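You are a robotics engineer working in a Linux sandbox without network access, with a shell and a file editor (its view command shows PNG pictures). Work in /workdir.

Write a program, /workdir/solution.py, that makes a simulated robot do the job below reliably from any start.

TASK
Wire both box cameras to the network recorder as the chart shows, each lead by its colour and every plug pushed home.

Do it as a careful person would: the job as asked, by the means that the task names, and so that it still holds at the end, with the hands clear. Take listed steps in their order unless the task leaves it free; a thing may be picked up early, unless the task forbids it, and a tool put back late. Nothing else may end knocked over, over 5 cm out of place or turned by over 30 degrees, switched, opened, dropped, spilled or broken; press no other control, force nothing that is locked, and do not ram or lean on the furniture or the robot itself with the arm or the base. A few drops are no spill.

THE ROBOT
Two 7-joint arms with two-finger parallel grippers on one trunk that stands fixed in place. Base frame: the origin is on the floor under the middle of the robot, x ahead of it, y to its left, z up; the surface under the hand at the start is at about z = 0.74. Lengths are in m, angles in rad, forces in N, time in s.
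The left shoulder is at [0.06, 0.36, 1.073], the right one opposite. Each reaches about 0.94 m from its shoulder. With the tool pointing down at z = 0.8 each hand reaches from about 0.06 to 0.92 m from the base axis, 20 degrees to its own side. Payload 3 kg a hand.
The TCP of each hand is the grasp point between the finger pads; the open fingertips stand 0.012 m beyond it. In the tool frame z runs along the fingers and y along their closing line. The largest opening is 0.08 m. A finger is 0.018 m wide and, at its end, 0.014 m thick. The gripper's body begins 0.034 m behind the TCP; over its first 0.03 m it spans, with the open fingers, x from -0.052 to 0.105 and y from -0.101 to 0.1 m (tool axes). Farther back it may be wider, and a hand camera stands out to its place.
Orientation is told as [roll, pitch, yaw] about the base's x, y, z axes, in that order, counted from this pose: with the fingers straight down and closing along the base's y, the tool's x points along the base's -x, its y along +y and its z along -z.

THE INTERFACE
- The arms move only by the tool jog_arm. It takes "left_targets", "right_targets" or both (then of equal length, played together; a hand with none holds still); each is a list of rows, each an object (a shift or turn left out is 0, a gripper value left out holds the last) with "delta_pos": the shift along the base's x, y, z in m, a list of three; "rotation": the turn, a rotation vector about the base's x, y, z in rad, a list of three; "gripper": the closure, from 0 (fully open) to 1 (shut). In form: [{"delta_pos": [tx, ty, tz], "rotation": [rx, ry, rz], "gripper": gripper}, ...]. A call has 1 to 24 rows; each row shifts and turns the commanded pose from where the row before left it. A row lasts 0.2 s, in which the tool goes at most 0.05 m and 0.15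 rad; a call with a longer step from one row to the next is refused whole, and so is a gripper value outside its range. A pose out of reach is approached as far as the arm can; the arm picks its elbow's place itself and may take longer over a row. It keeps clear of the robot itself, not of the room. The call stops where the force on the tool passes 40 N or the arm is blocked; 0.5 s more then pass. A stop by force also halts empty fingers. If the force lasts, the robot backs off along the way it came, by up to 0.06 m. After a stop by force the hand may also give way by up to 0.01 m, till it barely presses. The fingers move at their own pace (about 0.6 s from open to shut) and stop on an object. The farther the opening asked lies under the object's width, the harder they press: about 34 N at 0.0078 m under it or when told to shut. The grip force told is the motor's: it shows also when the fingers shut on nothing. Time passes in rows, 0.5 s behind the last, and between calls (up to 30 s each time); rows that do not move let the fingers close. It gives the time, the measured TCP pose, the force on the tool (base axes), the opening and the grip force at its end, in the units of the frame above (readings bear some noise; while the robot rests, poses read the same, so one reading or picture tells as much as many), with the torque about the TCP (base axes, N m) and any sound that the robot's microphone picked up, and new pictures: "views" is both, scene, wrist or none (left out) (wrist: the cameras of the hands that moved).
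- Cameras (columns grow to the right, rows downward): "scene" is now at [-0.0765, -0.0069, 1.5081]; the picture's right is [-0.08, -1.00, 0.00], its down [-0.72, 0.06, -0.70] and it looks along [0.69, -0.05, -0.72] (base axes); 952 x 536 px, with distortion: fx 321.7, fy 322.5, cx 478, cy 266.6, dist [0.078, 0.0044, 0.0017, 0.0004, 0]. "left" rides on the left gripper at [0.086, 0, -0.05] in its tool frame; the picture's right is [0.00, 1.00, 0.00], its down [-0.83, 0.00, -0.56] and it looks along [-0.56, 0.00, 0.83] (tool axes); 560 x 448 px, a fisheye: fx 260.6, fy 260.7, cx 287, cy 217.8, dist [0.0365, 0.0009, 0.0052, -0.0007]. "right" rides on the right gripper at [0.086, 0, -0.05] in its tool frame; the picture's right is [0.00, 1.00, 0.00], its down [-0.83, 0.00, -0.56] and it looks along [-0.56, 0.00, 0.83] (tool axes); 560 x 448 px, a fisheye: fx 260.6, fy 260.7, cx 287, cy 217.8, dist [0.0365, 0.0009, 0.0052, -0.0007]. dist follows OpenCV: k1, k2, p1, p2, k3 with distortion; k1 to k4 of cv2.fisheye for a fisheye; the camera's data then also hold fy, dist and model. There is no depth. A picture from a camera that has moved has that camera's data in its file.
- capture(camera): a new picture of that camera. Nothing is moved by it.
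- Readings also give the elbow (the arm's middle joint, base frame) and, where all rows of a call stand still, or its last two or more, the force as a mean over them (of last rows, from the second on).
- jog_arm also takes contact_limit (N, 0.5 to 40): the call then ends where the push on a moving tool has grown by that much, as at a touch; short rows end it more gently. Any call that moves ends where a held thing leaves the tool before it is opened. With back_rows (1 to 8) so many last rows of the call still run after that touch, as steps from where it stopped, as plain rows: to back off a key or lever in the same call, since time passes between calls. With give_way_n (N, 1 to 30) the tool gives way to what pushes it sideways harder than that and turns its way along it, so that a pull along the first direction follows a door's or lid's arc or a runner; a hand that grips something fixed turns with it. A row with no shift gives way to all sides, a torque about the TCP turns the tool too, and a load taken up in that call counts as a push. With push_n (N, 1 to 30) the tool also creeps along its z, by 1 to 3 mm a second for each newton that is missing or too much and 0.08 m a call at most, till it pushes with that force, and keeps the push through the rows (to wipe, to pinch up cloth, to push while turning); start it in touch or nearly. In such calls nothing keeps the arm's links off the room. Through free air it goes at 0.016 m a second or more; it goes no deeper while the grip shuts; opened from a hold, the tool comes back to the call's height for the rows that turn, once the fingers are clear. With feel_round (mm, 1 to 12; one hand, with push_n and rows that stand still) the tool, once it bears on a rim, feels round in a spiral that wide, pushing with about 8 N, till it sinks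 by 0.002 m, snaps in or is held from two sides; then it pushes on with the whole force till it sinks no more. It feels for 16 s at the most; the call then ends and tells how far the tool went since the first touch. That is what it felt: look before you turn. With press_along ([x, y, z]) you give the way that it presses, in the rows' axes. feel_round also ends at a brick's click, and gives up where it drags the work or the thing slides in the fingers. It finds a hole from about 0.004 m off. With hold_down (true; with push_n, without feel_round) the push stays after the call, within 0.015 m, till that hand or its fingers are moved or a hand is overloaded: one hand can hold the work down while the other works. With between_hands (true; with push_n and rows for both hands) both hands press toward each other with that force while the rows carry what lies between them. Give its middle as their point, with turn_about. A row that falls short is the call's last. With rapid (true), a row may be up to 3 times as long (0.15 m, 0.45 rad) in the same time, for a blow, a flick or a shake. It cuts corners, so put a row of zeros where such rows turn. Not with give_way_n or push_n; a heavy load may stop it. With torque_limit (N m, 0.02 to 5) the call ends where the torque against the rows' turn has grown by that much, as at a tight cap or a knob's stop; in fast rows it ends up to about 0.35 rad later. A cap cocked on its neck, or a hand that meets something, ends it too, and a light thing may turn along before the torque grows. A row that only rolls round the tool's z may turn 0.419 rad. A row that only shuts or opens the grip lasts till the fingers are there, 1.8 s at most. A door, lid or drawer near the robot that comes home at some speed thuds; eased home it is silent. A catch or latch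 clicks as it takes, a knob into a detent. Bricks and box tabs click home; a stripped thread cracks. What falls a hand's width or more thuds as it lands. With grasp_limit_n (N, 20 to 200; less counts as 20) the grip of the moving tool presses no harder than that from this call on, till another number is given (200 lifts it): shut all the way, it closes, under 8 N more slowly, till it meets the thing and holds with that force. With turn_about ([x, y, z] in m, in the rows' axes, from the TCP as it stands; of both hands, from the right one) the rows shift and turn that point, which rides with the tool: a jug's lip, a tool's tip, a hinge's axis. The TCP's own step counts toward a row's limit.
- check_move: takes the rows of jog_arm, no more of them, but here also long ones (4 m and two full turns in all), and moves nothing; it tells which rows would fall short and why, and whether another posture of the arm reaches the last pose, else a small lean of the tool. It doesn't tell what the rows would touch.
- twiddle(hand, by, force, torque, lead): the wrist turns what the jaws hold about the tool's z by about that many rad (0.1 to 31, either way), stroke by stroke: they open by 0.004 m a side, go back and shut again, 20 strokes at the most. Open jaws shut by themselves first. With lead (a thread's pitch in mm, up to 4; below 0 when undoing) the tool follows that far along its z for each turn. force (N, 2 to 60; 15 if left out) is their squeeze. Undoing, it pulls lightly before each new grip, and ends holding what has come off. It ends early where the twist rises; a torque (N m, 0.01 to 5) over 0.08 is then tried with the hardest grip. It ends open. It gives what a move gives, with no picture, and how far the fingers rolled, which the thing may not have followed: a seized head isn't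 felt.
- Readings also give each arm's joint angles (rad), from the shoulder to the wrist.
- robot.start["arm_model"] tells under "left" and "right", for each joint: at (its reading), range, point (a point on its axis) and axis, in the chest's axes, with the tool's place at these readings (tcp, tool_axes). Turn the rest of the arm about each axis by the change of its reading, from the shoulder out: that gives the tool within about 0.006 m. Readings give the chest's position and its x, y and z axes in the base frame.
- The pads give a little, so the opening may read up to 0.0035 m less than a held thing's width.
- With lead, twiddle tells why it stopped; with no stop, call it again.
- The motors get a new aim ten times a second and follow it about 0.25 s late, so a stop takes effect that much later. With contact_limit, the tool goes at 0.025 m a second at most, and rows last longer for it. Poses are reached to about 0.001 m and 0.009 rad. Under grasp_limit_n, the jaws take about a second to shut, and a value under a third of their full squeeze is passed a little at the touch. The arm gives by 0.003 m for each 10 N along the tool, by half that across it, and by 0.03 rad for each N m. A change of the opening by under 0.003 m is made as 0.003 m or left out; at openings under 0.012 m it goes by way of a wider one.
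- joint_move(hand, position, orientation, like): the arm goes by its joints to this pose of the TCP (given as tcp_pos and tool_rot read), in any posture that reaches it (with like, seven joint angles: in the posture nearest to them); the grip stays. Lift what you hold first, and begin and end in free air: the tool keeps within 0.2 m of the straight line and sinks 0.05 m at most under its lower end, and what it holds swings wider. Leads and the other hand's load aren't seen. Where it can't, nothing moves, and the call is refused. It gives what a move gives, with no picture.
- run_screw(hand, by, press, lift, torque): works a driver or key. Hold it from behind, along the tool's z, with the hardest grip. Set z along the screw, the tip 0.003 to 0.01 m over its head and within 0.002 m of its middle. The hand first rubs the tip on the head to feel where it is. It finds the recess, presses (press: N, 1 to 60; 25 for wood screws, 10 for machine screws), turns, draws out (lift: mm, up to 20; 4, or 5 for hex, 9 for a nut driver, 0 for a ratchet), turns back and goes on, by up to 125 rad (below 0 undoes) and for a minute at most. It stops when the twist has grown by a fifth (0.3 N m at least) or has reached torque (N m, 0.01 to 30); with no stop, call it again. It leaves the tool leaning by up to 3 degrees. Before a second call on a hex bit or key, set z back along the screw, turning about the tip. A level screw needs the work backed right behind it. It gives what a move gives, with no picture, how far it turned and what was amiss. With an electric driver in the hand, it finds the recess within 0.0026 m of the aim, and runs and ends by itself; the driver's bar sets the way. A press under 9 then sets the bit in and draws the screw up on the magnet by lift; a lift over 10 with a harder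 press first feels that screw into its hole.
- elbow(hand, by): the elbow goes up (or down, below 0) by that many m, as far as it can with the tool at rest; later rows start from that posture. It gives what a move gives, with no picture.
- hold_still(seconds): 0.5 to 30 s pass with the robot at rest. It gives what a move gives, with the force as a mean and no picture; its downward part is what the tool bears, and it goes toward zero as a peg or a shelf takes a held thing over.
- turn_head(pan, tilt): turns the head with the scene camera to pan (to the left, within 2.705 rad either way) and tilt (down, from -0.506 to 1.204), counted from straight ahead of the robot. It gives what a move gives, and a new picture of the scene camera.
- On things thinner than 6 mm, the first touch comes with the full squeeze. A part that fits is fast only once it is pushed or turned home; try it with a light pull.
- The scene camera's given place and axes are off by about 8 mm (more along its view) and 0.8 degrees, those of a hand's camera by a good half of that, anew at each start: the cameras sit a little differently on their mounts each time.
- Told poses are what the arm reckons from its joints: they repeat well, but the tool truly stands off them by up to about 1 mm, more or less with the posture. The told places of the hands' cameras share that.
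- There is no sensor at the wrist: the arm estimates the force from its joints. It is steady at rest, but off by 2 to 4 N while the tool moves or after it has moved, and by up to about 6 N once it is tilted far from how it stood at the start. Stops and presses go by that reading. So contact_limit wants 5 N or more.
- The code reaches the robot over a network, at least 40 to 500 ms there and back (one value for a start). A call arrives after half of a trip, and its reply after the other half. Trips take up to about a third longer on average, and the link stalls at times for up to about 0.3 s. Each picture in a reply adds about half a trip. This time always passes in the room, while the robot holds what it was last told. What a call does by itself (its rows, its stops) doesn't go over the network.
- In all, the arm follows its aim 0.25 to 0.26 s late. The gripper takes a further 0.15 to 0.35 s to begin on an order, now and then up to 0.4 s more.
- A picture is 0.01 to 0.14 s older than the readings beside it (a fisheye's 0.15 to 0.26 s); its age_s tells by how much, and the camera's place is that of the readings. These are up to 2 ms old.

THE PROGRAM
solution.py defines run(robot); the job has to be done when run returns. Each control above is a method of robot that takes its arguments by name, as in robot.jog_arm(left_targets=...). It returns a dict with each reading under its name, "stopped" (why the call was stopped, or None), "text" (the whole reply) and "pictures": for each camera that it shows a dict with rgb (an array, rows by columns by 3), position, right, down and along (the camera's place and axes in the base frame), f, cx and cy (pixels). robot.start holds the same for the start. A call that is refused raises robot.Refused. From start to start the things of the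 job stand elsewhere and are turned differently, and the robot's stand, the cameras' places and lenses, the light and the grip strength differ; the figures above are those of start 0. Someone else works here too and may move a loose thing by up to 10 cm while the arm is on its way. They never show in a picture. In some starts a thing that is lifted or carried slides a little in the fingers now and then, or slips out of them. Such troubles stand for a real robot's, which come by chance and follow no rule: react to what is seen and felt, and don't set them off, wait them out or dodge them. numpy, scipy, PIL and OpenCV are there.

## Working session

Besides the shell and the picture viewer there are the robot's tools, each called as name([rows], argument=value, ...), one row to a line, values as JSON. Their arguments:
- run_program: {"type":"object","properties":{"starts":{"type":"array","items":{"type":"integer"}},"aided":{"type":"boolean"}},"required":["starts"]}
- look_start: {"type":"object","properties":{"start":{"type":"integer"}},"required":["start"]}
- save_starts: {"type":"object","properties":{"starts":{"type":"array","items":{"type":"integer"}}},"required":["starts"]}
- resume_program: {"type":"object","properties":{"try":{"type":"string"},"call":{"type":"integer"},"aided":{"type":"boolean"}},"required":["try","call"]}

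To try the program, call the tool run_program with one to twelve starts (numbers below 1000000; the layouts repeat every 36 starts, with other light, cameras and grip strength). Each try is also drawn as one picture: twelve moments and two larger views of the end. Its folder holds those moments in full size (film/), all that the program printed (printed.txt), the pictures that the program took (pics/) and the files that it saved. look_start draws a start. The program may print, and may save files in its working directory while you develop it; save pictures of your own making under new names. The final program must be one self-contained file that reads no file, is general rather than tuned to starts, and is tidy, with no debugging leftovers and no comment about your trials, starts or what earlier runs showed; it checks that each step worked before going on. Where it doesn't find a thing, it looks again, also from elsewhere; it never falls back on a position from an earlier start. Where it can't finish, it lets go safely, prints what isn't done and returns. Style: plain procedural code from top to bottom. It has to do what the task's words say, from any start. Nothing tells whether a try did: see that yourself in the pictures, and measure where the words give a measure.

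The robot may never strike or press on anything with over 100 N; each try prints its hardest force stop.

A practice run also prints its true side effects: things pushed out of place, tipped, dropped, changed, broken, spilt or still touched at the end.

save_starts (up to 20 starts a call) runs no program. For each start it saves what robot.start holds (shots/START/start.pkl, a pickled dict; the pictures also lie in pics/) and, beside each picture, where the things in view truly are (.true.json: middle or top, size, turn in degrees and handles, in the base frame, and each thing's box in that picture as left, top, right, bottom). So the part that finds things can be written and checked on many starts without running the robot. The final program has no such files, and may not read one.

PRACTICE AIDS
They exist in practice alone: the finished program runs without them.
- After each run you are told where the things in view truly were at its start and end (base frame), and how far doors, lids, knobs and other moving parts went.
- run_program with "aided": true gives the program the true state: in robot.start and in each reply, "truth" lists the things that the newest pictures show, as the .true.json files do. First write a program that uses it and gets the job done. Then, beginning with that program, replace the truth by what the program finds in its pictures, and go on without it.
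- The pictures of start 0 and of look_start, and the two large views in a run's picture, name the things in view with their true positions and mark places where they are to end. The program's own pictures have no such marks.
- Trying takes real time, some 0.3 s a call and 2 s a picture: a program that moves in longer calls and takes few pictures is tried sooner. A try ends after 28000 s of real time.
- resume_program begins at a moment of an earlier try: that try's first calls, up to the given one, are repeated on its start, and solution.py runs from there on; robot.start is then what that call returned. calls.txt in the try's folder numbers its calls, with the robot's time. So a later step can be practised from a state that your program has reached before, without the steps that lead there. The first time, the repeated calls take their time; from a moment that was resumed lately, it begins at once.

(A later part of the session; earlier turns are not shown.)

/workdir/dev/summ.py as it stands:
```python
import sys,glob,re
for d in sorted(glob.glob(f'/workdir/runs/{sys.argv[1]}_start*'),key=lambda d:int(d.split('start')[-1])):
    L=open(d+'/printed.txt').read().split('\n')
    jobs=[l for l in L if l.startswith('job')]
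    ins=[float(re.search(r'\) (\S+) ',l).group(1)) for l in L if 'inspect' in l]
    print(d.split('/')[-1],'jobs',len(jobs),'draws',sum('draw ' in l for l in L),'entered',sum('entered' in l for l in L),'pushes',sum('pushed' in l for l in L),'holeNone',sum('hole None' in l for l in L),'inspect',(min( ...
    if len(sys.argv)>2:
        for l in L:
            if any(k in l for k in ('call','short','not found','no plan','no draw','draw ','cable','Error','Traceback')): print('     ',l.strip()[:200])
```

run_program(starts=[1,2,3,4,5,7], aided=true)

```text
start 1: the program ran to its end; ended at 358 s after 181 calls; force stops 0; side effects: none; picture: runs/010_start1/film.png
truly, at the start (base frame, m): blue network lead middle [0.547, 0.125, 0.743]; blue network plug middle [0.666, 0.275, 0.746], turned -87.0 degrees; blue network plug middle [0.682, -0.01, 0.747], turned -87.0 degrees; red power lead middle [0.667, 0.041, 0.743]; red power plug middle [0.762, 0.1, 0.746], turned -102.0 degrees; red power plug middle [0.73, -0.051, 0.746], turned -102.0 degrees; yellow network lead middle [0.597, -0.265, 0.742]; yellow network plug middle [0.71, -0.419, 0.746], turned -95.0 degrees; yellow network plug middle [0.736, -0.135, 0.746], turned -95.0 degrees; green power lead middle [0.639, -0.225, 0.743]; green power plug middle [0.686, -0.327, 0.746], turned -111.0 degrees; green power plug middle [0.742, -0.183, 0.746], turned -111.0 degrees; sensor block middle [0.588, -0.569, 0.75], turned -98.0 degrees
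truly, at the end (base frame, m): blue network lead middle [0.652, 0.059, 0.754]; blue network plug middle [0.766, 0.232, 0.78], turned -90.0 degrees; blue network plug middle [0.766, -0.114, 0.78], turned -90.0 degrees; red power lead middle [0.702, 0.084, 0.766]; red power plug middle [0.765, 0.19, 0.78], turned -90.0 degrees; red power plug middle [0.764, 0.035, 0.78], turned -87.0 degrees; yellow network lead middle [0.681, -0.184, 0.763]; yellow network plug middle [0.766, -0.41, 0.78], turned -90.0 degrees; yellow network plug middle [0.766, -0.013, 0.779], turned -92.0 degrees; green power lead middle [0.687, -0.289, 0.764]; green power plug middle [0.764, -0.367, 0.78], turned -92.0 degrees; green power plug middle [0.765, -0.214, 0.78], turned -91.0 degrees; sensor block middle [0.588, -0.569, 0.75], turned -98.0 degrees; sensor cradle middle [0.678, -0.569, 0.749], turned -80.0 degrees
 0.014 43.0
    hold [-0.4 -0.   0.2] [-0.     0.01   0.001] [0.79 0.79 0.78 0.81]
      truth err [ 0.4 -0.2 -0. ] tilt 90 fit 89.8 yaw -90.0 in tool [ 3.2  0.1 -8.5]
    hole [0.  0.2 0. ]
    entered [ 0.3 -0.2 -0.7] 4.5 [-0.4 -0.3] [-4.0, -0.2, 1.4]
    pushed 26 -0.7 True [-4.3, 0.5, -0.3]
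survey 6 [('red', [0.655, 0.133], 0.79, 0.83), ('green', [0.685, -0.331], -0.15, 0.86)]
job 129 256.0 green [ 0.685 -0.331  0.746] -0.15 ('grey camera', '12V') None 2
    draw right [ 0.637 -0.324  0.753] -0.2 [ 0.572 -0.223  0.753] -0.05 101
    cable z [0.6373, -0.3244, 0.7527]
    cable width 0.0022
survey 6 [('red', [0.655, 0.133], 0.79, 0.83), ('green', [0.615, -0.256], -0.45, 0.85)]
job 139 276.5 red [0.655 0.133 0.746] 0.79 ('white camera', '12V') left 3
    near [0.6556 0.1328 0.7464] 0.78 0.86
    grasp [0.6527 0.13   0.7549] [ 0.   -0.21  0.78] 0.0122 42.9
    hold [ 1.5 -0.  -0.1] [ 0.    -0.004  0.002] [0.76 0.72 0.76 0.72]
      truth err [ 1.2 -0.1 -1.2] tilt 90 fit 90.6 yaw -90.0 in tool [ 3.9  0.1 -7.3]
    hole [ 0.   0.1 -0. ]
    entered [-0.4  0.1 -0.2] 4.6 [ 0.2 -0.1] [-4.7, 0.1, -0.8]
    pushed 26 -1.7 True [-3.7, 0.3, -0.1]
survey 7 [('green', [0.615, -0.256], -0.44, 0.83)]
job 154 305.3 green [ 0.615 -0.256  0.746] -0.44 ('grey camera', '12V') right 3
    near [ 0.6139 -0.2554  0.7464] -0.43 0.83
    grasp [ 0.6103 -0.2537  0.7549] [ 0.   -0.21 -0.43] 0.0122 42.9
    hold [ 2.   0.2 -1.2] [ 0.    -0.012  0.017] [0.6  0.62 0.57 0.64]
      truth err [ 1.4 -0.1 -1. ] tilt 91 fit 91.4 yaw -91.0 in tool [ 5.7  0.4 -8.9]
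    hole [-0.   0.2 -0.6]
      call 167 ['right'] None stopped in row 10 (right hand): the force on the tool changed by as much as was asked; the [[-2.5, 2.8, -0.2]]
    entered [ 1.2 -0.2 -0.8] 2.1 [ 0.7 -0.6] [-2.5, 2.8, -0.2]
    hold [ 1.5  0.2 -0.6] [-0.    -0.01   0.011] [0.75 0.76 0.74 0.75]
      truth err [ 2.5  0.3 -2.2] tilt 90 fit 90.5 yaw -92.0 in tool [ 5.8 -0.1 -8.5]
    hole [-0.   0.3 -0.4]
    entered [-0.9  1.2 -0.7] 4.3 [ 0.9 -0.8] [-1.4, 2.1, -0.5]
    pushed 26 -2.8 True [-4.9, 2.3, 1.7]
survey 8 []
  inspect ('white camera', 'NET') -0.9 [0.81 0.81]
  inspect ('white camera', '12V') -0.9 [0.81 0.81]
  inspect ('recorder', 'CH 3') -0.2 [0.86 0.86]
  inspect ('recorder', '12V A') 0.5 [0.85 0.83]
  inspect ('recorder', '12V B') 0.2 [0.86 0.86]
  inspect ('recorder', 'CH 1') 1.4 [0.89 0.88]
  inspect ('grey camera', '12V') -0.0 [0.88 0.86]
  inspect ('grey camera', 'NET') -0.0 [0.9 0.9]
Both cameras are wired.

start 2: the program ran to its end; ended at 292 s after 154 calls; force stops 0; side effects: none; picture: runs/010_start2/film.png
truly, at the start (base frame, m): blue network lead middle [0.577, 0.189, 0.743]; blue network plug middle [0.693, 0.339, 0.746], turned -85.0 degrees; blue network plug middle [0.718, 0.056, 0.746], turned -89.0 degrees; red power lead middle [0.571, 0.116, 0.743]; red power plug middle [0.66, 0.185, 0.746], turned -95.0 degrees; red power plug middle [0.644, 0.033, 0.746], turned -96.0 degrees; yellow network lead middle [0.578, -0.129, 0.742]; yellow network plug middle [0.661, -0.301, 0.746], turned -106.0 degrees; yellow network plug middle [0.739, -0.027, 0.746], turned -106.0 degrees; green power lead middle [0.583, -0.175, 0.743]; green power plug middle [0.679, -0.232, 0.746], turned -77.0 degrees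; green power plug middle [0.644, -0.081, 0.746], turned -77.0 degrees; sensor block middle [0.588, -0.469, 0.75], turned -98.0 degrees
truly, at the end (base frame, m): blue network lead middle [0.651, 0.158, 0.754]; blue network plug middle [0.766, 0.332, 0.78], turned -90.0 degrees; blue network plug middle [0.767, -0.013, 0.78], turned -90.0 degrees; red power lead middle [0.685, 0.217, 0.767]; red power plug middle [0.763, 0.29, 0.78], turned -88.0 degrees; red power plug middle [0.765, 0.136, 0.78], turned -89.0 degrees; yellow network lead middle [0.665, -0.11, 0.755]; yellow network plug middle [0.767, -0.31, 0.78], turned -90.0 degrees; yellow network plug middle [0.766, 0.086, 0.78], turned -90.0 degrees; green power lead middle [0.685, -0.191, 0.767]; green power plug middle [0.765, -0.268, 0.78], turned -90.0 degrees; green power plug middle [0.765, -0.114, 0.78], turned -90.0 degrees; sensor block middle [0.588, -0.469, 0.75], turned -98.0 degrees; sensor cradle middle [0.678, -0.469, 0.749], turned -80.0 degrees; camera board middle [0.778, -0.474, 0.756], turned -90.0 degrees; dome base middle [0.64, -0.598, 0.756], turned -65.0 degrees
5  0.7549] [ 0.   -0.21 -0.61] 0.014 37.4
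    hold [ 0.7 -0.1 -0.4] [ 0.003  0.012 -0.01 ] [0.6  0.68 0.65 0.75]
      truth err [ 0.1 -0.5 -0.3] tilt 90 fit 90.2 yaw -90.0 in tool [ 4.7  0.3 -9.6]
    hole [ 0.   0.1 -0. ]
    entered [-0.3 -0.2 -1.4] 4.8 [-0.4 -0.8] [-4.9, 0.8, 0.7]
    pushed 26 -0.8 True [-4.5, 0.7, 1.1]
survey 6 [('red', [0.659, 0.053], -1.19, 0.71), ('green', [0.658, -0.087], 0.82, 0.88)]
job 104 194.9 green [ 0.658 -0.087  0.746] 0.82 ('recorder', '12V B') right 0
    near [ 0.6579 -0.0872  0.7464] 0.75 0.67
    grasp [ 0.655  -0.0899  0.7579] [-0.   -0.21  0.75] 0.012 36.8
    hold [ 3.1 -0.1  0. ] [ 0.001 -0.086 -0.001] [0.58 0.6  0.58 0.56]
      truth err [ 2.9  0.  -1.4] tilt 96 fit 95.3 yaw -89.0 in tool [  4.1  -0.2 -12.4]
    hole [ 0.  -0.1  0.3]
    entered [ 0.6 -0.2 -0.7] 5.0 [-0.2 -1.1] [-6.2, -0.9, 0.9]
    pushed 26 -2.5 True [-5.2, -1.3, 0.6]
survey 7 [('red', [0.656, 0.059], -1.23, 0.49)]
job 121 225.7 red [0.656 0.059 0.746] -1.23 ('recorder', '12V A') None 0
    draw left [0.646 0.086 0.753] -1.18 [0.554 0.109 0.753] 0.05 54
      call 125 ['left'] None stopped in row 5 (left hand): the force on the tool changed by as much as was asked; the c [[0.5, -0.7, 1.9]]
    cable z [0.6462, 0.086, 0.7556]
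    cable width 0.0026
      call 128 ['left'] None stopped in row 17 (left hand): the force on the tool changed by as much as was asked; the  [[3.6, 2.6, 1.8]]
survey 7 [('red', [0.599, 0.127], -0.24, 0.74)]
job 131 246.4 red [0.599 0.127 0.746] -0.24 ('recorder', '12V A') left 3
    near [0.5994 0.1278 0.7464] -0.23 0.82
    grasp [0.5955 0.1288 0.7549] [ 0.   -0.2  -0.23] 0.0122 36.2
    hold [ 0.9  0.1 -0.6] [-0.    -0.035 -0.005] [0.67 0.69 0.69 0.71]
      truth err [ 0.7  0.2 -1.2] tilt 91 fit 92.1 yaw -90.0 in tool [ 5.8 -0.1 -7.6]
    hole [-0.   0.2 -0.1]
      call 144 ['left'] None stopped in row 10 (left hand): the force on the tool changed by as much as was asked; the  [[1.2, -1.5, -1.1]]
    entered [2.3 1.6 1.3] 4.6 [0.2 0.3] [1.2, -1.5, -1.1]
    pushed 26 -0.8 True [-4.4, -0.5, 1.4]
survey 8 []
  inspect ('white camera', 'NET') -1.1 [0.85 0.85]
  inspect ('white camera', '12V') 1.3 [0.85 0.85]
  inspect ('recorder', 'CH 3') -0.9 [0.88 0.88]
  inspect ('recorder', '12V A') -0.5 [0.85 0.85]
  inspect ('recorder', '12V B') -0.0 [0.82 0.82]
  inspect ('recorder', 'CH 1') -0.3 [0.89 0.89]
  inspect ('grey camera', '12V') 0.4 [0.83 0.85]
  inspect ('grey camera', 'NET') 0.1 [0.85 0.85]
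Both cameras are wired.

start 3: the program ran to its end; ended at 371 s after 188 calls; force stops 0; side effects: none; picture: runs/010_start3/film.png
truly, at the start (base frame, m): blue network lead middle [0.529, 0.28, 0.743]; blue network plug middle [0.609, 0.455, 0.746], turned -72.0 degrees; blue network plug middle [0.691, 0.182, 0.746], turned -74.0 degrees; red power lead middle [0.598, 0.199, 0.743]; red power plug middle [0.666, 0.287, 0.746], turned -82.0 degrees; red power plug middle [0.689, 0.134, 0.746], turned -82.0 degrees; yellow network lead middle [0.544, -0.046, 0.742]; yellow network plug middle [0.624, -0.219, 0.746], turned -107.0 degrees; yellow network plug middle [0.707, 0.054, 0.746], turned -107.0 degrees; green power lead middle [0.63, -0.068, 0.743]; green power plug middle [0.686, -0.164, 0.746], turned -106.0 degrees; green power plug middle [0.729, -0.015, 0.746], turned -106.0 degrees; sensor cradle middle [0.678, -0.369, 0.749], turned -80.0 degrees; sensor block middle [0.588, -0.369, 0.75], turned -98.0 degrees; camera board middle [0.778, -0.374, 0.756], turned -90.0 degrees; dome base middle [0.64, -0.498, 0.756], turned -65.0 degrees
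truly, at the end (base frame, m): blue network lead middle [0.678, 0.293, 0.761]; blue network plug middle [0.766, 0.432, 0.78], turned -90.0 degrees; blue network plug middle [0.722, 0.298, 0.749], turned 24.0 degrees; red power lead middle [0.666, 0.284, 0.758]; red power plug middle [0.765, 0.39, 0.78], turned -89.0 degrees; red power plug middle [0.671, 0.197, 0.757], turned -29.0 degrees; yellow network lead middle [0.677, 0.017, 0.758]; yellow network plug middle [0.766, -0.209, 0.78], turned -90.0 degrees; yellow network plug middle [0.766, 0.186, 0.78], turned -90.0 degrees; green power lead middle [0.685, -0.091, 0.769]; green power plug middle [0.765, -0.168, 0.78], turned -90.0 degrees; green power plug middle [0.765, -0.014, 0.78], turned -90.0 degrees; sensor block middle [0.588, -0.369, 0.75], turned -98.0 degrees; sensor cradle middle [0.678, -0.369, 0.749], turned -80.0 degrees; dome base middle [0.64, -0.498, 0.756], turned -65.0 degrees; camera board middle [0.778, -0.374, 0.756], turned -90.0 degrees

survey 6 [('blue', [0.725, 0.297], 1.99, 0.6), ('red', [0.673, 0.193], 0.77, 0.74)]
job 174 338.8 blue [0.725 0.297 0.746] 1.99 ('recorder', 'CH 3') None 21
    no draw plan
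survey 6 [('blue', [0.725, 0.297], 1.95, 0.61), ('red', [0.673, 0.192], 0.76, 0.75)]
job 175 341.1 red [0.673 0.192 0.746] 0.76 ('recorder', '12V A') None 21
    no draw plan
survey 6 [('blue', [0.725, 0.296], 2.01, 0.54), ('red', [0.673, 0.192], 0.78, 0.74)]
job 176 343.4 blue [0.725 0.296 0.746] 2.01 ('recorder', 'CH 3') None 24
    no draw plan
survey 6 [('blue', [0.725, 0.296], 1.97, 0.57), ('red', [0.673, 0.192], 0.76, 0.75)]
job 177 346.0 red [0.673 0.192 0.746] 0.76 ('recorder', '12V A') None 24
    no draw plan
survey 6 [('blue', [0.725, 0.297], 1.98, 0.57), ('red', [0.673, 0.192], 0.78, 0.72)]
job 178 348.1 blue [0.725 0.297 0.746] 1.98 ('recorder', 'CH 3') None 27
    no draw plan
survey 6 [('blue', [0.725, 0.297], 1.95, 0.6), ('red', [0.673, 0.192], 0.77, 0.75)]
job 179 350.3 red [0.673 0.192 0.746] 0.77 ('recorder', '12V A') None 27
    no draw plan
survey 6 [('blue', [0.725, 0.296], 1.97, 0.54), ('red', [0.673, 0.192], 0.78, 0.75)]
job 180 352.3 blue [0.725 0.296 0.746] 1.97 ('recorder', 'CH 3') None 30
    no draw plan
survey 6 [('blue', [0.726, 0.297], 1.95, 0.6), ('red', [0.673, 0.192], 0.78, 0.72)]
job 181 354.5 red [0.673 0.192 0.746] 0.78 ('recorder', '12V A') None 30
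    no draw plan
survey 6 [('blue', [0.725, 0.297], 1.95, 0.6), ('red', [0.673, 0.192], 0.78, 0.74)]
job 182 356.6 blue [0.725 0.297 0.746] 1.95 ('recorder', 'CH 3') None 33
    no draw plan
survey 6 [('blue', [0.726, 0.297], 1.94, 0.58), ('red', [0.673, 0.192], 0.78, 0.74)]
job 183 358.7 red [0.673 0.192 0.746] 0.78 ('recorder', '12V A') None 33
    no draw plan
survey 6 [('blue', [0.725, 0.297], 1.97, 0.64), ('red', [0.673, 0.193], 0.77, 0.72)]
job 184 360.9 blue [0.725 0.297 0.746] 1.97 ('recorder', 'CH 3') None 36
    no draw plan
survey 6 [('blue', [0.725, 0.296], 1.98, 0.58), ('red', [0.673, 0.192], 0.78, 0.72)]
job 185 363.1 red [0.673 0.192 0.746] 0.78 ('recorder', '12V A') None 36
    no draw plan
survey 6 [('blue', [0.726, 0.297], 1.93, 0.61), ('red', [0.673, 0.192], 0.77, 0.76)]
job 186 365.1 blue [0.726 0.297 0.746] 1.93 ('recorder', 'CH 3') None 39
    no draw plan
survey 6 [('blue', [0.726, 0.297], 1.94, 0.61), ('red', [0.673, 0.192], 0.79, 0.74)]
job 187 367.4 red [0.673 0.192 0.746] 0.79 ('recorder', '12V A') None 39
    no draw plan
Not done: the plugs of recorder CH 3, recorder 12V A

start 4: the program ran to its end; ended at 282 s after 159 calls; force stops 0; side effects: none; picture: runs/010_start4/film.png
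truly, at the start (base frame, m): blue network lead middle [0.527, 0.135, 0.742]; blue network plug middle [0.602, 0.311, 0.746], turned -72.0 degrees; blue network plug middle [0.693, 0.04, 0.746], turned -72.0 degrees; red power lead middle [0.618, 0.131, 0.743]; red power plug middle [0.663, 0.233, 0.746], turned -68.0 degrees; red power plug middle [0.723, 0.09, 0.746], turned -67.0 degrees; yellow network lead middle [0.536, -0.176, 0.742]; yellow network plug middle [0.678, -0.303, 0.746], turned -83.0 degrees; yellow network plug middle [0.645, -0.02, 0.746], turned -83.0 degrees; green power lead middle [0.613, -0.147, 0.743]; green power plug middle [0.671, -0.243, 0.746], turned -105.0 degrees; green power plug middle [0.71, -0.093, 0.746], turned -105.0 degrees; sensor block middle [0.588, -0.469, 0.75], turned -98.0 degrees; sensor cradle middle [0.678, -0.469, 0.749], turned -80.0 degrees
truly, at the end (base frame, m): blue network lead middle [0.652, 0.153, 0.753]; blue network plug middle [0.766, 0.332, 0.78], turned -90.0 degrees; blue network plug middle [0.767, -0.014, 0.78], turned -90.0 degrees; red power lead middle [0.685, 0.213, 0.769]; red power plug middle [0.765, 0.29, 0.78], turned -90.0 degrees; red power plug middle [0.765, 0.136, 0.78], turned -90.0 degrees; yellow network lead middle [0.665, -0.111, 0.756]; yellow network plug middle [0.767, -0.309, 0.78], turned -90.0 degrees; yellow network plug middle [0.766, 0.086, 0.78], turned -90.0 degrees; green power lead middle [0.685, -0.191, 0.769]; green power plug middle [0.765, -0.268, 0.78], turned -90.0 degrees; green power plug middle [0.765, -0.114, 0.78], turned -90.0 degrees; sensor block middle [0.588, -0.469, 0.75], turned -98.0 degrees; sensor cradle middle [0.678, -0.469, 0.749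], turned -80.0 degrees; camera board middle [0.778, -0.474, 0.756], turned -90.0 degrees; dome base middle [0.64, -0.598, 0.756], turned -65.0 degrees
90 163.5 red [0.662 0.237 0.746] -0.02 ('white camera', '12V') left 0
    near [0.6605 0.2368 0.7464] -0.02 0.79
    grasp [0.6565 0.2369 0.7549] [-0.02 -0.21 -0.02] 0.0122 34.2
    hold [ 0.1 -0.1 -0.1] [0.001 0.027 0.007] [0.71 0.71 0.72 0.69]
      truth err [ 0.5  0.6 -1. ] tilt 89 fit 88.8 yaw -90.0 in tool [ 2.7 -0.9 -8. ]
    hole [ 0.  -0.  -0.1]
      call 102 ['left'] None stopped in row 10 (left hand): the force on the tool changed by as much as was asked; the  [[0.8, -0.2, -1.4]]
    entered [-1.2 -0.2 -0.6] 3.0 [-0.5 -0.7] [0.8, -0.2, -1.4]
    pushed 26 0.3 True [-4.6, 0.8, -0.1]
survey 6 [('blue', [0.601, 0.31], 0.32, 0.75), ('yellow', [0.644, -0.021], 0.12, 0.82)]
job 106 189.2 yellow [ 0.644 -0.021  0.746] 0.12 ('recorder', 'CH 1') left 0
    near [ 0.644  -0.0204  0.7464] 0.11 0.89
    grasp [ 0.6401 -0.0209  0.7579] [ 0.   -0.21  0.12] 0.0142 33.9
    hold [ 0.1 -0.2 -1.2] [ 0.004 -0.035 -0.007] [0.81 0.81 0.82 0.82]
      truth err [ 0.7  0.1 -1.3] tilt 91 fit 92.4 yaw -90.0 in tool [  2.3  -0.3 -12.1]
    hole [-0.  0.  0.]
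    entered [-0.2 -0.5  0.3] 4.6 [-0.7 -0.1] [-4.1, -0.8, -0.6]
    pushed 26 -1.0 True [-5.9, 0.0, 0.3]
survey 7 [('blue', [0.601, 0.311], 0.34, 0.62)]
job 123 219.3 blue [0.601 0.311 0.746] 0.34 ('white camera', 'NET') left 0
    near [0.6012 0.3101 0.7464] 0.38 0.85
    grasp [0.5974 0.3087 0.7549] [-0.01 -0.21  0.38] 0.0142 34.0
    hold [ 1.8 -0.3 -3.5] [-0.004 -0.28   0.018] [0.83 0.83 0.65 0.83]
      truth err [ 1.8 -0.8 -1.7] tilt 107 fit 106.7 yaw -89.0 in tool [  3.5   0.4 -10.9]
survey 7 [('blue', [0.685, 0.338], 0.43, 0.69)]
job 137 240.4 blue [0.685 0.338 0.746] 0.43 ('white camera', 'NET') left 1
    near [0.6862 0.3367 0.7464] 0.29 0.86
    grasp [0.6824 0.3356 0.7549] [-0.01 -0.21  0.29] 0.0142 33.9
    hold [ 0.7 -0.1 -0.5] [0.001 0.002 0.011] [0.71 0.71 0.69 0.72]
      truth err [ 0.4  0.3 -1.4] tilt 91 fit 90.3 yaw -89.0 in tool [ 3.8 -0.5 -7.9]
    hole [ 0.  -0.3 -0.3]
    entered [-0.6 -0.9 -0.8] 4.3 [-0.2 -0.4] [-6.6, -0.1, -1.7]
    pushed 26 -0.5 True [-5.5, -0.2, -0.1]
survey 8 []
  inspect ('white camera', 'NET') 0.0 [0.82 0.83]
  inspect ('white camera', '12V') 0.3 [0.83 0.83]
  inspect ('recorder', 'CH 3') -1.1 [0.88 0.88]
  inspect ('recorder', '12V A') -0.6 [0.86 0.86]
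  inspect ('recorder', '12V B') -0.9 [0.89 0.88]
  inspect ('recorder', 'CH 1') -0.3 [0.71 0.69]
  inspect ('grey camera', '12V') 0.1 [0.88 0.86]
  inspect ('grey camera', 'NET') -0.6 [0.9 0.9]
Both cameras are wired.

start 5: the program ran to its end; ended at 325 s after 160 calls; force stops 0; side effects: none; picture: runs/010_start5/film.png
truly, at the start (base frame, m): blue network lead middle [0.535, 0.27, 0.742]; blue network plug middle [0.68, 0.395, 0.746], turned -98.0 degrees; blue network plug middle [0.642, 0.112, 0.746], turned -98.0 degrees; red power lead middle [0.639, 0.287, 0.743]; red power plug middle [0.732, 0.35, 0.746], turned -100.0 degrees; red power plug middle [0.705, 0.197, 0.746], turned -100.0 degrees; yellow network lead middle [0.496, -0.074, 0.742]; yellow network plug middle [0.59, -0.24, 0.746], turned -102.0 degrees; yellow network plug middle [0.651, 0.038, 0.746], turned -102.0 degrees; green power lead middle [0.638, -0.059, 0.743]; green power plug middle [0.7, -0.151, 0.746], turned -102.0 degrees; green power plug middle [0.733, 0.0, 0.746], turned -102.0 degrees; sensor block middle [0.588, -0.419, 0.75], turned -98.0 degrees; sensor cradle middle [0.678, -0.419, 0.749], turned -80.0 degrees; camera board middle [0.778, -0.424, 0.756], turned -90.0 degrees; dome base middle [0.64, -0.548, 0.756], turned -65.0 degrees
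truly, at the end (base frame, m): blue network lead middle [0.651, 0.211, 0.754]; blue network plug middle [0.766, 0.382, 0.78], turned -90.0 degrees; blue network plug middle [0.767, 0.036, 0.78], turned -90.0 degrees; red power lead middle [0.685, 0.263, 0.769]; red power plug middle [0.765, 0.34, 0.78], turned -90.0 degrees; red power plug middle [0.765, 0.186, 0.78], turned -90.0 degrees; yellow network lead middle [0.665, -0.061, 0.754]; yellow network plug middle [0.767, -0.26, 0.78], turned -90.0 degrees; yellow network plug middle [0.767, 0.136, 0.78], turned -90.0 degrees; green power lead middle [0.685, -0.141, 0.771]; green power plug middle [0.765, -0.218, 0.78], turned -90.0 degrees; green power plug middle [0.764, -0.064, 0.781], turned -90.0 degrees; sensor block middle [0.588, -0.419, 0.75], turned -98.0 degrees; sensor cradle middle [0.678, -0.419, 0.749], turned -80.0 degrees; camera board middle [0.778, -0.424, 0.756], turned -90.0 degrees; dome base middle [0.64, -0.548, 0.756], turned -65.0 degrees
ed [-0.9  0.4  0.3] 4.3 [ 0.2 -0.3] [-5.5, 0.1, -0.1]
    pushed 26 -0.8 True [-6.6, -0.5, 2.0]
survey 5 [('blue', [0.64, 0.112], -0.14, 0.89), ('yellow', [0.65, 0.037], -0.23, 0.85), ('yellow', [0.588, -0.24], -0.2, 0.78)]
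job 94 188.3 yellow [0.65  0.037 0.746] -0.23 ('recorder', 'CH 1') left 0
    near [0.6489 0.0387 0.7464] -0.22 0.89
    grasp [0.645  0.0396 0.7549] [ 0.   -0.2  -0.22] 0.0141 37.5
    hold [0.2 0.1 0.3] [ 0.001  0.003 -0.002] [0.72 0.75 0.71 0.76]
      truth err [ 0.3 -0.2 -0.2] tilt 90 fit 90.3 yaw -90.0 in tool [ 3.2  0.3 -8. ]
    hole [0.  0.3 0.2]
    entered [-0.5  0.9 -0.5] 4.4 [ 0.1 -0.3] [-8.3, -1.4, 2.1]
    pushed 26 -0.2 True [-5.6, -0.3, 1.6]
survey 6 [('blue', [0.64, 0.113], -0.13, 0.51), ('yellow', [0.59, -0.237], -0.72, 0.79)]
job 111 223.3 blue [0.64  0.113 0.746] -0.13 ('recorder', 'CH 3') None 0
    draw left [0.597 0.118 0.753] -0.18 [0.529 0.136 0.753] -0.05 19
    cable z [0.5983, 0.1189, 0.7529]
    cable width 0.0023
survey 6 [('blue', [0.573, 0.133], -0.06, 0.88), ('yellow', [0.59, -0.236], -0.79, 0.74)]
job 121 242.9 yellow [ 0.59  -0.236  0.746] -0.79 ('grey camera', 'NET') right 0
    near [ 0.5895 -0.2375  0.7464] -0.75 0.89
    grasp [ 0.5866 -0.2348  0.7549] [ 0.   -0.21 -0.74] 0.0141 37.7
    hold [-0.2  0.1 -0.9] [ 0.003 -0.012 -0.013] [0.74 0.74 0.78 0.74]
      truth err [ 0.6  0.6 -0.8] tilt 91 fit 91.4 yaw -91.0 in tool [  3.6  -0.5 -10.5]
    hole [ 0.   0.4 -0.1]
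    entered [-0.6 -0.5 -2. ] 4.4 [ 0.6 -0.6] [-6.5, -2.5, -0.9]
    pushed 26 -0.3 True [-6.0, -3.1, -0.1]
survey 7 [('blue', [0.573, 0.133], -0.05, 0.9)]
job 137 274.7 blue [0.573 0.133 0.746] -0.05 ('recorder', 'CH 3') left 3
    near [0.5734 0.133  0.7464] -0.05 0.89
    grasp [0.5694 0.1332 0.7549] [-0.   -0.21 -0.05] 0.0141 38.3
    hold [ 0.2 -0.1 -0.7] [ 0.001 -0.033 -0.007] [0.81 0.81 0.79 0.82]
      truth err [-0.5 -0.1  0. ] tilt 92 fit 92.4 yaw -90.0 in tool [ 3.6 -0.1 -9.6]
    hole [0.  0.  0.1]
    entered [-0.3 -0.   0.6] 4.4 [-0.  -0.2] [-7.8, -0.7, 1.4]
    pushed 26 -0.1 True [-8.4, -0.4, 2.7]
survey 8 []
  inspect ('white camera', 'NET') -0.7 [0.75 0.75]
  inspect ('white camera', '12V') -0.4 [0.72 0.74]
  inspect ('recorder', 'CH 3') -0.5 [0.88 0.88]
  inspect ('recorder', '12V A') -0.4 [0.86 0.86]
  inspect ('recorder', '12V B') -0.5 [0.85 0.83]
  inspect ('recorder', 'CH 1') -0.2 [0.89 0.89]
  inspect ('grey camera', '12V') -0.1 [0.85 0.86]
  inspect ('grey camera', 'NET') -0.6 [0.89 0.89]
Both cameras are wired.

start 7: the program ran to its end; ended at 274 s after 147 calls; force stops 0; side effects: none; picture: runs/010_start7/film.png
truly, at the start (base frame, m): blue network lead middle [0.55, 0.232, 0.742]; blue network plug middle [0.713, 0.333, 0.746], turned -107.0 degrees; blue network plug middle [0.631, 0.06, 0.746], turned -107.0 degrees; red power lead middle [0.629, 0.129, 0.743]; red power plug middle [0.701, 0.201, 0.746], turned -83.0 degrees; red power plug middle [0.719, 0.047, 0.746], turned -83.0 degrees; yellow network lead middle [0.539, -0.177, 0.742]; yellow network plug middle [0.642, -0.338, 0.746], turned -99.0 degrees; yellow network plug middle [0.687, -0.056, 0.746], turned -99.0 degrees; green power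 lead middle [0.655, -0.223, 0.743]; green power plug middle [0.741, -0.295, 0.746], turned -86.0 degrees; green power plug middle [0.73, -0.14, 0.746], turned -86.0 degrees; sensor block middle [0.588, -0.469, 0.75], turned -98.0 degrees; sensor cradle middle [0.678, -0.469, 0.749], turned -80.0 degrees
truly, at the end (base frame, m): blue network lead middle [0.651, 0.161, 0.754]; blue network plug middle [0.766, 0.332, 0.78], turned -90.0 degrees; blue network plug middle [0.767, -0.013, 0.78], turned -90.0 degrees; red power lead middle [0.686, 0.227, 0.769]; red power plug middle [0.765, 0.29, 0.78], turned -90.0 degrees; red power plug middle [0.765, 0.136, 0.78], turned -90.0 degrees; yellow network lead middle [0.665, -0.111, 0.754]; yellow network plug middle [0.767, -0.309, 0.78], turned -90.0 degrees; yellow network plug middle [0.766, 0.086, 0.78], turned -90.0 degrees; green power lead middle [0.685, -0.191, 0.77]; green power plug middle [0.765, -0.268, 0.78], turned -90.0 degrees; green power plug middle [0.765, -0.114, 0.78], turned -89.0 degrees; sensor block middle [0.588, -0.469, 0.75], turned -98.0 degrees; sensor cradle middle [0.678, -0.469, 0.749], turned -80.0 degrees; camera board middle [0.778, -0.474, 0.756], turned -90.0 degrees; dome base middle [0.64, -0.598, 0.756], turned -65.0 degrees
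61 0.2212 0.7464] -0.43 0.83
    grasp [0.7025 0.2229 0.7549] [ 0.   -0.2  -0.43] 0.0121 34.6
    hold [ 1.3 -0.1 -0.7] [-0.001  0.006  0.006] [0.78 0.78 0.78 0.76]
      truth err [ 0.6 -0.2 -0.9] tilt 90 fit 90.1 yaw -90.0 in tool [ 4.1  0.2 -8.2]
    hole [-0.   0.1  0.2]
    entered [-0.5  0.2 -0. ] 4.5 [-0.2 -0.5] [-8.3, -1.0, 0.7]
    pushed 26 -1.5 True [-6.3, -0.8, 0.3]
survey 5 [('blue', [0.63, 0.059], -0.3, 0.88), ('yellow', [0.64, -0.337], -0.17, 0.76), ('yellow', [0.685, -0.056], -0.15, 0.74)]
job 92 168.6 yellow [ 0.685 -0.056  0.746] -0.15 ('recorder', 'CH 1') left 0
    near [ 0.6853 -0.0564  0.7464] -0.16 0.89
    grasp [ 0.6813 -0.0558  0.7549] [-0.   -0.21 -0.16] 0.0141 33.9
    hold [-0.1 -0.1 -0. ] [-0.001  0.006  0.01 ] [0.83 0.83 0.82 0.82]
      truth err [-0.6 -0.2  0.3] tilt 90 fit 89.9 yaw -90.0 in tool [ 4.1  0.1 -9.6]
    hole [-0.   0.1 -0.1]
    entered [ 0.1  0.  -0.6] 4.2 [-0.2 -0. ] [-6.5, -0.8, 2.3]
    pushed 26 -0.4 True [-5.1, -1.6, 0.3]
survey 6 [('blue', [0.63, 0.06], -0.28, 0.81), ('yellow', [0.641, -0.333], -0.89, 0.81)]
job 109 199.8 yellow [ 0.641 -0.333  0.746] -0.89 ('grey camera', 'NET') right 0
    near [ 0.6424 -0.3331  0.7464] -0.81 0.9
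    grasp [ 0.6396 -0.3302  0.7549] [ 0.   -0.21 -0.8 ] 0.0143 33.8
    hold [ 0.3 -0.  -0.4] [ 0.003 -0.033  0.   ] [0.89 0.88 0.86 0.89]
      truth err [0.5 0.1 0.1] tilt 93 fit 92.3 yaw -90.0 in tool [ 4.2 -0.  -8.4]
    hole [-0.  -0.2  0.2]
    entered [0.2 0.3 0.5] 4.9 [ 0.2 -0.2] [-5.6, 0.1, 0.7]
    pushed 26 -0.7 True [-5.5, -0.2, 1.5]
survey 7 [('blue', [0.63, 0.059], -0.29, 0.88)]
job 125 228.3 blue [0.63  0.059 0.746] -0.29 ('recorder', 'CH 3') right 0
    near [0.6298 0.06   0.7464] -0.29 0.9
    grasp [0.6259 0.0611 0.7549] [-0.   -0.2  -0.29] 0.0141 34.7
    hold [ 0.8 -0.  -0.7] [ 0.    -0.067  0.   ] [0.88 0.86 0.88 0.86]
      truth err [ 0.8 -0.3 -0.3] tilt 95 fit 94.1 yaw -90.0 in tool [ 3.7  0.2 -9.2]
    hole [-0.   0.5  0.1]
    entered [-0.5 -0.3 -0.1] 4.5 [ 0.4 -0.1] [-6.4, -0.7, -0.9]
    pushed 26 -0.6 True [-4.5, 0.0, 1.5]
survey 8 []
  inspect ('white camera', 'NET') -1.2 [0.76 0.78]
  inspect ('white camera', '12V') -0.8 [0.75 0.75]
  inspect ('recorder', 'CH 3') -0.7 [0.89 0.9 ]
  inspect ('recorder', '12V A') -0.6 [0.88 0.86]
  inspect ('recorder', '12V B') -0.4 [0.88 0.88]
  inspect ('recorder', 'CH 1') -0.2 [0.89 0.89]
  inspect ('grey camera', '12V') -1.0 [0.88 0.88]
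  inspect ('grey camera', 'NET') -1.1 [0.86 0.86]
Both cameras are wired.
```

```bash
cd /workdir/dev; python3 summ.py 010 v
```

```text
010_start1 jobs 14 draws 2 entered 10 pushes 8 holeNone 0 inspect (-0.9, 1.4, 8) | Both cameras are wired.
      no plan at hover
      no plan at hover
      call 59 ['left'] None stopped in row 8 (left hand): the force on the tool changed by as much as was asked; the c [[1.1, -0.1, 0.7]]
      draw left [0.732 0.102 0.753] -0.11 [0.612 0.102 0.753] 0.0 98
      cable z [0.7326, 0.1016, 0.7533]
      cable width 0.0051
      no plan at hover
      no plan at hover
      draw right [ 0.637 -0.324  0.753] -0.2 [ 0.572 -0.223  0.753] -0.05 101
      cable z [0.6373, -0.3244, 0.7527]
      cable width 0.0022
      call 167 ['right'] None stopped in row 10 (right hand): the force on the tool changed by as much as was asked; the [[-2.5, 2.8, -0.2]]
010_start2 jobs 9 draws 1 entered 8 pushes 8 holeNone 0 inspect (-1.1, 1.3, 8) | Both cameras are wired.
      call 68 ['right'] None stopped in row 10 (right hand): the force on the tool changed by as much as was asked; the [[-0.3, -0.3, -0.6]]
      draw left [0.646 0.086 0.753] -1.18 [0.554 0.109 0.753] 0.05 54
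      call 125 ['left'] None stopped in row 5 (left hand): the force on the tool changed by as much as was asked; the c [[0.5, -0.7, 1.9]]
      cable z [0.6462, 0.086, 0.7556]
      cable width 0.0026
      call 128 ['left'] None stopped in row 17 (left hand): the force on the tool changed by as much as was asked; the  [[3.6, 2.6, 1.8]]
      call 144 ['left'] None stopped in row 10 (left hand): the force on the tool changed by as much as was asked; the  [[1.2, -1.5, -1.1]]
010_start3 jobs 36 draws 28 entered 10 pushes 8 holeNone 0 inspect None | Not done: the plugs of recorder CH 3, recorder 12V A
      call 20 ['right'] None stopped in row 10 (right hand): the force on the tool changed by as much as was asked; the [[-2.5, -3.0, 0.4]]
      call 36 ['left'] None stopped in row 8 (left hand): the force on the tool changed by as much as was asked; the c [[-2.3, 2.7, 2.7]]
      call 40 ['left'] None stopped in row 8 (left hand): the force on the tool changed by as much as was asked; the c [[-1.9, 2.6, -0.3]]
      call 62 ['left'] None stopped in row 10 (left hand): the force on the tool changed by as much as was asked; the  [[-3.2, 1.8, 0.1]]
      draw left [0.705 0.262 0.753] 0.22 [0.588 0.292 0.753] 0.15 79
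      cable z [0.7056, 0.2622, 0.7538]
      cable width 0.0022
      call 104 ['left'] None stopped in row 11 (left hand): the force on the tool changed by as much as was asked; the  [[2.6, 1.8, 1.2]]
      call 107 ['left', 'right'] pop, pop  [[-0.3, 1.2, -0.5], [0.7, -2.1, -0.2]]
      draw left [0.714 0.35  0.753] 0.91 [0.644 0.35  0.753] 1.4 34
      call 110 ['left'] None stopped in row 5 (left hand): the force on the tool changed by as much as was asked; the c [[-0.1, 1.2, 1.8]]
      cable z [0.7132, 0.3499, 0.7526]
      no draw plan
      no draw plan
      no draw plan
      no draw plan
      no draw plan
      no draw plan
      no draw plan
      no draw plan
      no draw plan
      no draw plan
      no draw plan
      no draw plan
      no draw plan
      no draw plan
      no draw plan
      no draw plan
      no draw plan
      no draw plan
      no draw plan
      no draw plan
      no draw plan
      no draw plan
      no draw plan
      no draw plan
      no draw plan
      no draw plan
010_start4 jobs 9 draws 0 entered 8 pushes 8 holeNone 0 inspect (-1.1, 0.3, 8) | Both cameras are wired.
      call 102 ['left'] None stopped in row 10 (left hand): the force on the tool changed by as much as was asked; the  [[0.8, -0.2, -1.4]]
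010_start5 jobs 9 draws 1 entered 9 pushes 8 holeNone 0 inspect (-0.7, -0.1, 8) | Both cameras are wired.
      call 53 ['left'] None stopped in row 6 (left hand): the force on the tool changed by as much as was asked; the c [[-1.6, 1.4, 0.3]]
      draw left [0.597 0.118 0.753] -0.18 [0.529 0.136 0.753] -0.05 19
      cable z [0.5983, 0.1189, 0.7529]
      cable width 0.0023
010_start7 jobs 8 draws 0 entered 9 pushes 8 holeNone 0 inspect (-1.2, -0.2, 8) | Both cameras are wired.
      call 36 ['right'] None stopped in row 9 (right hand): the force on the tool changed by as much as was asked; the  [[-0.2, 0.8, 0.0]]
      call 41 ['right'] None stopped in row 11 (right hand): the force on the tool changed by as much as was asked; the [[-2.9, 0.8, 1.6]]
```

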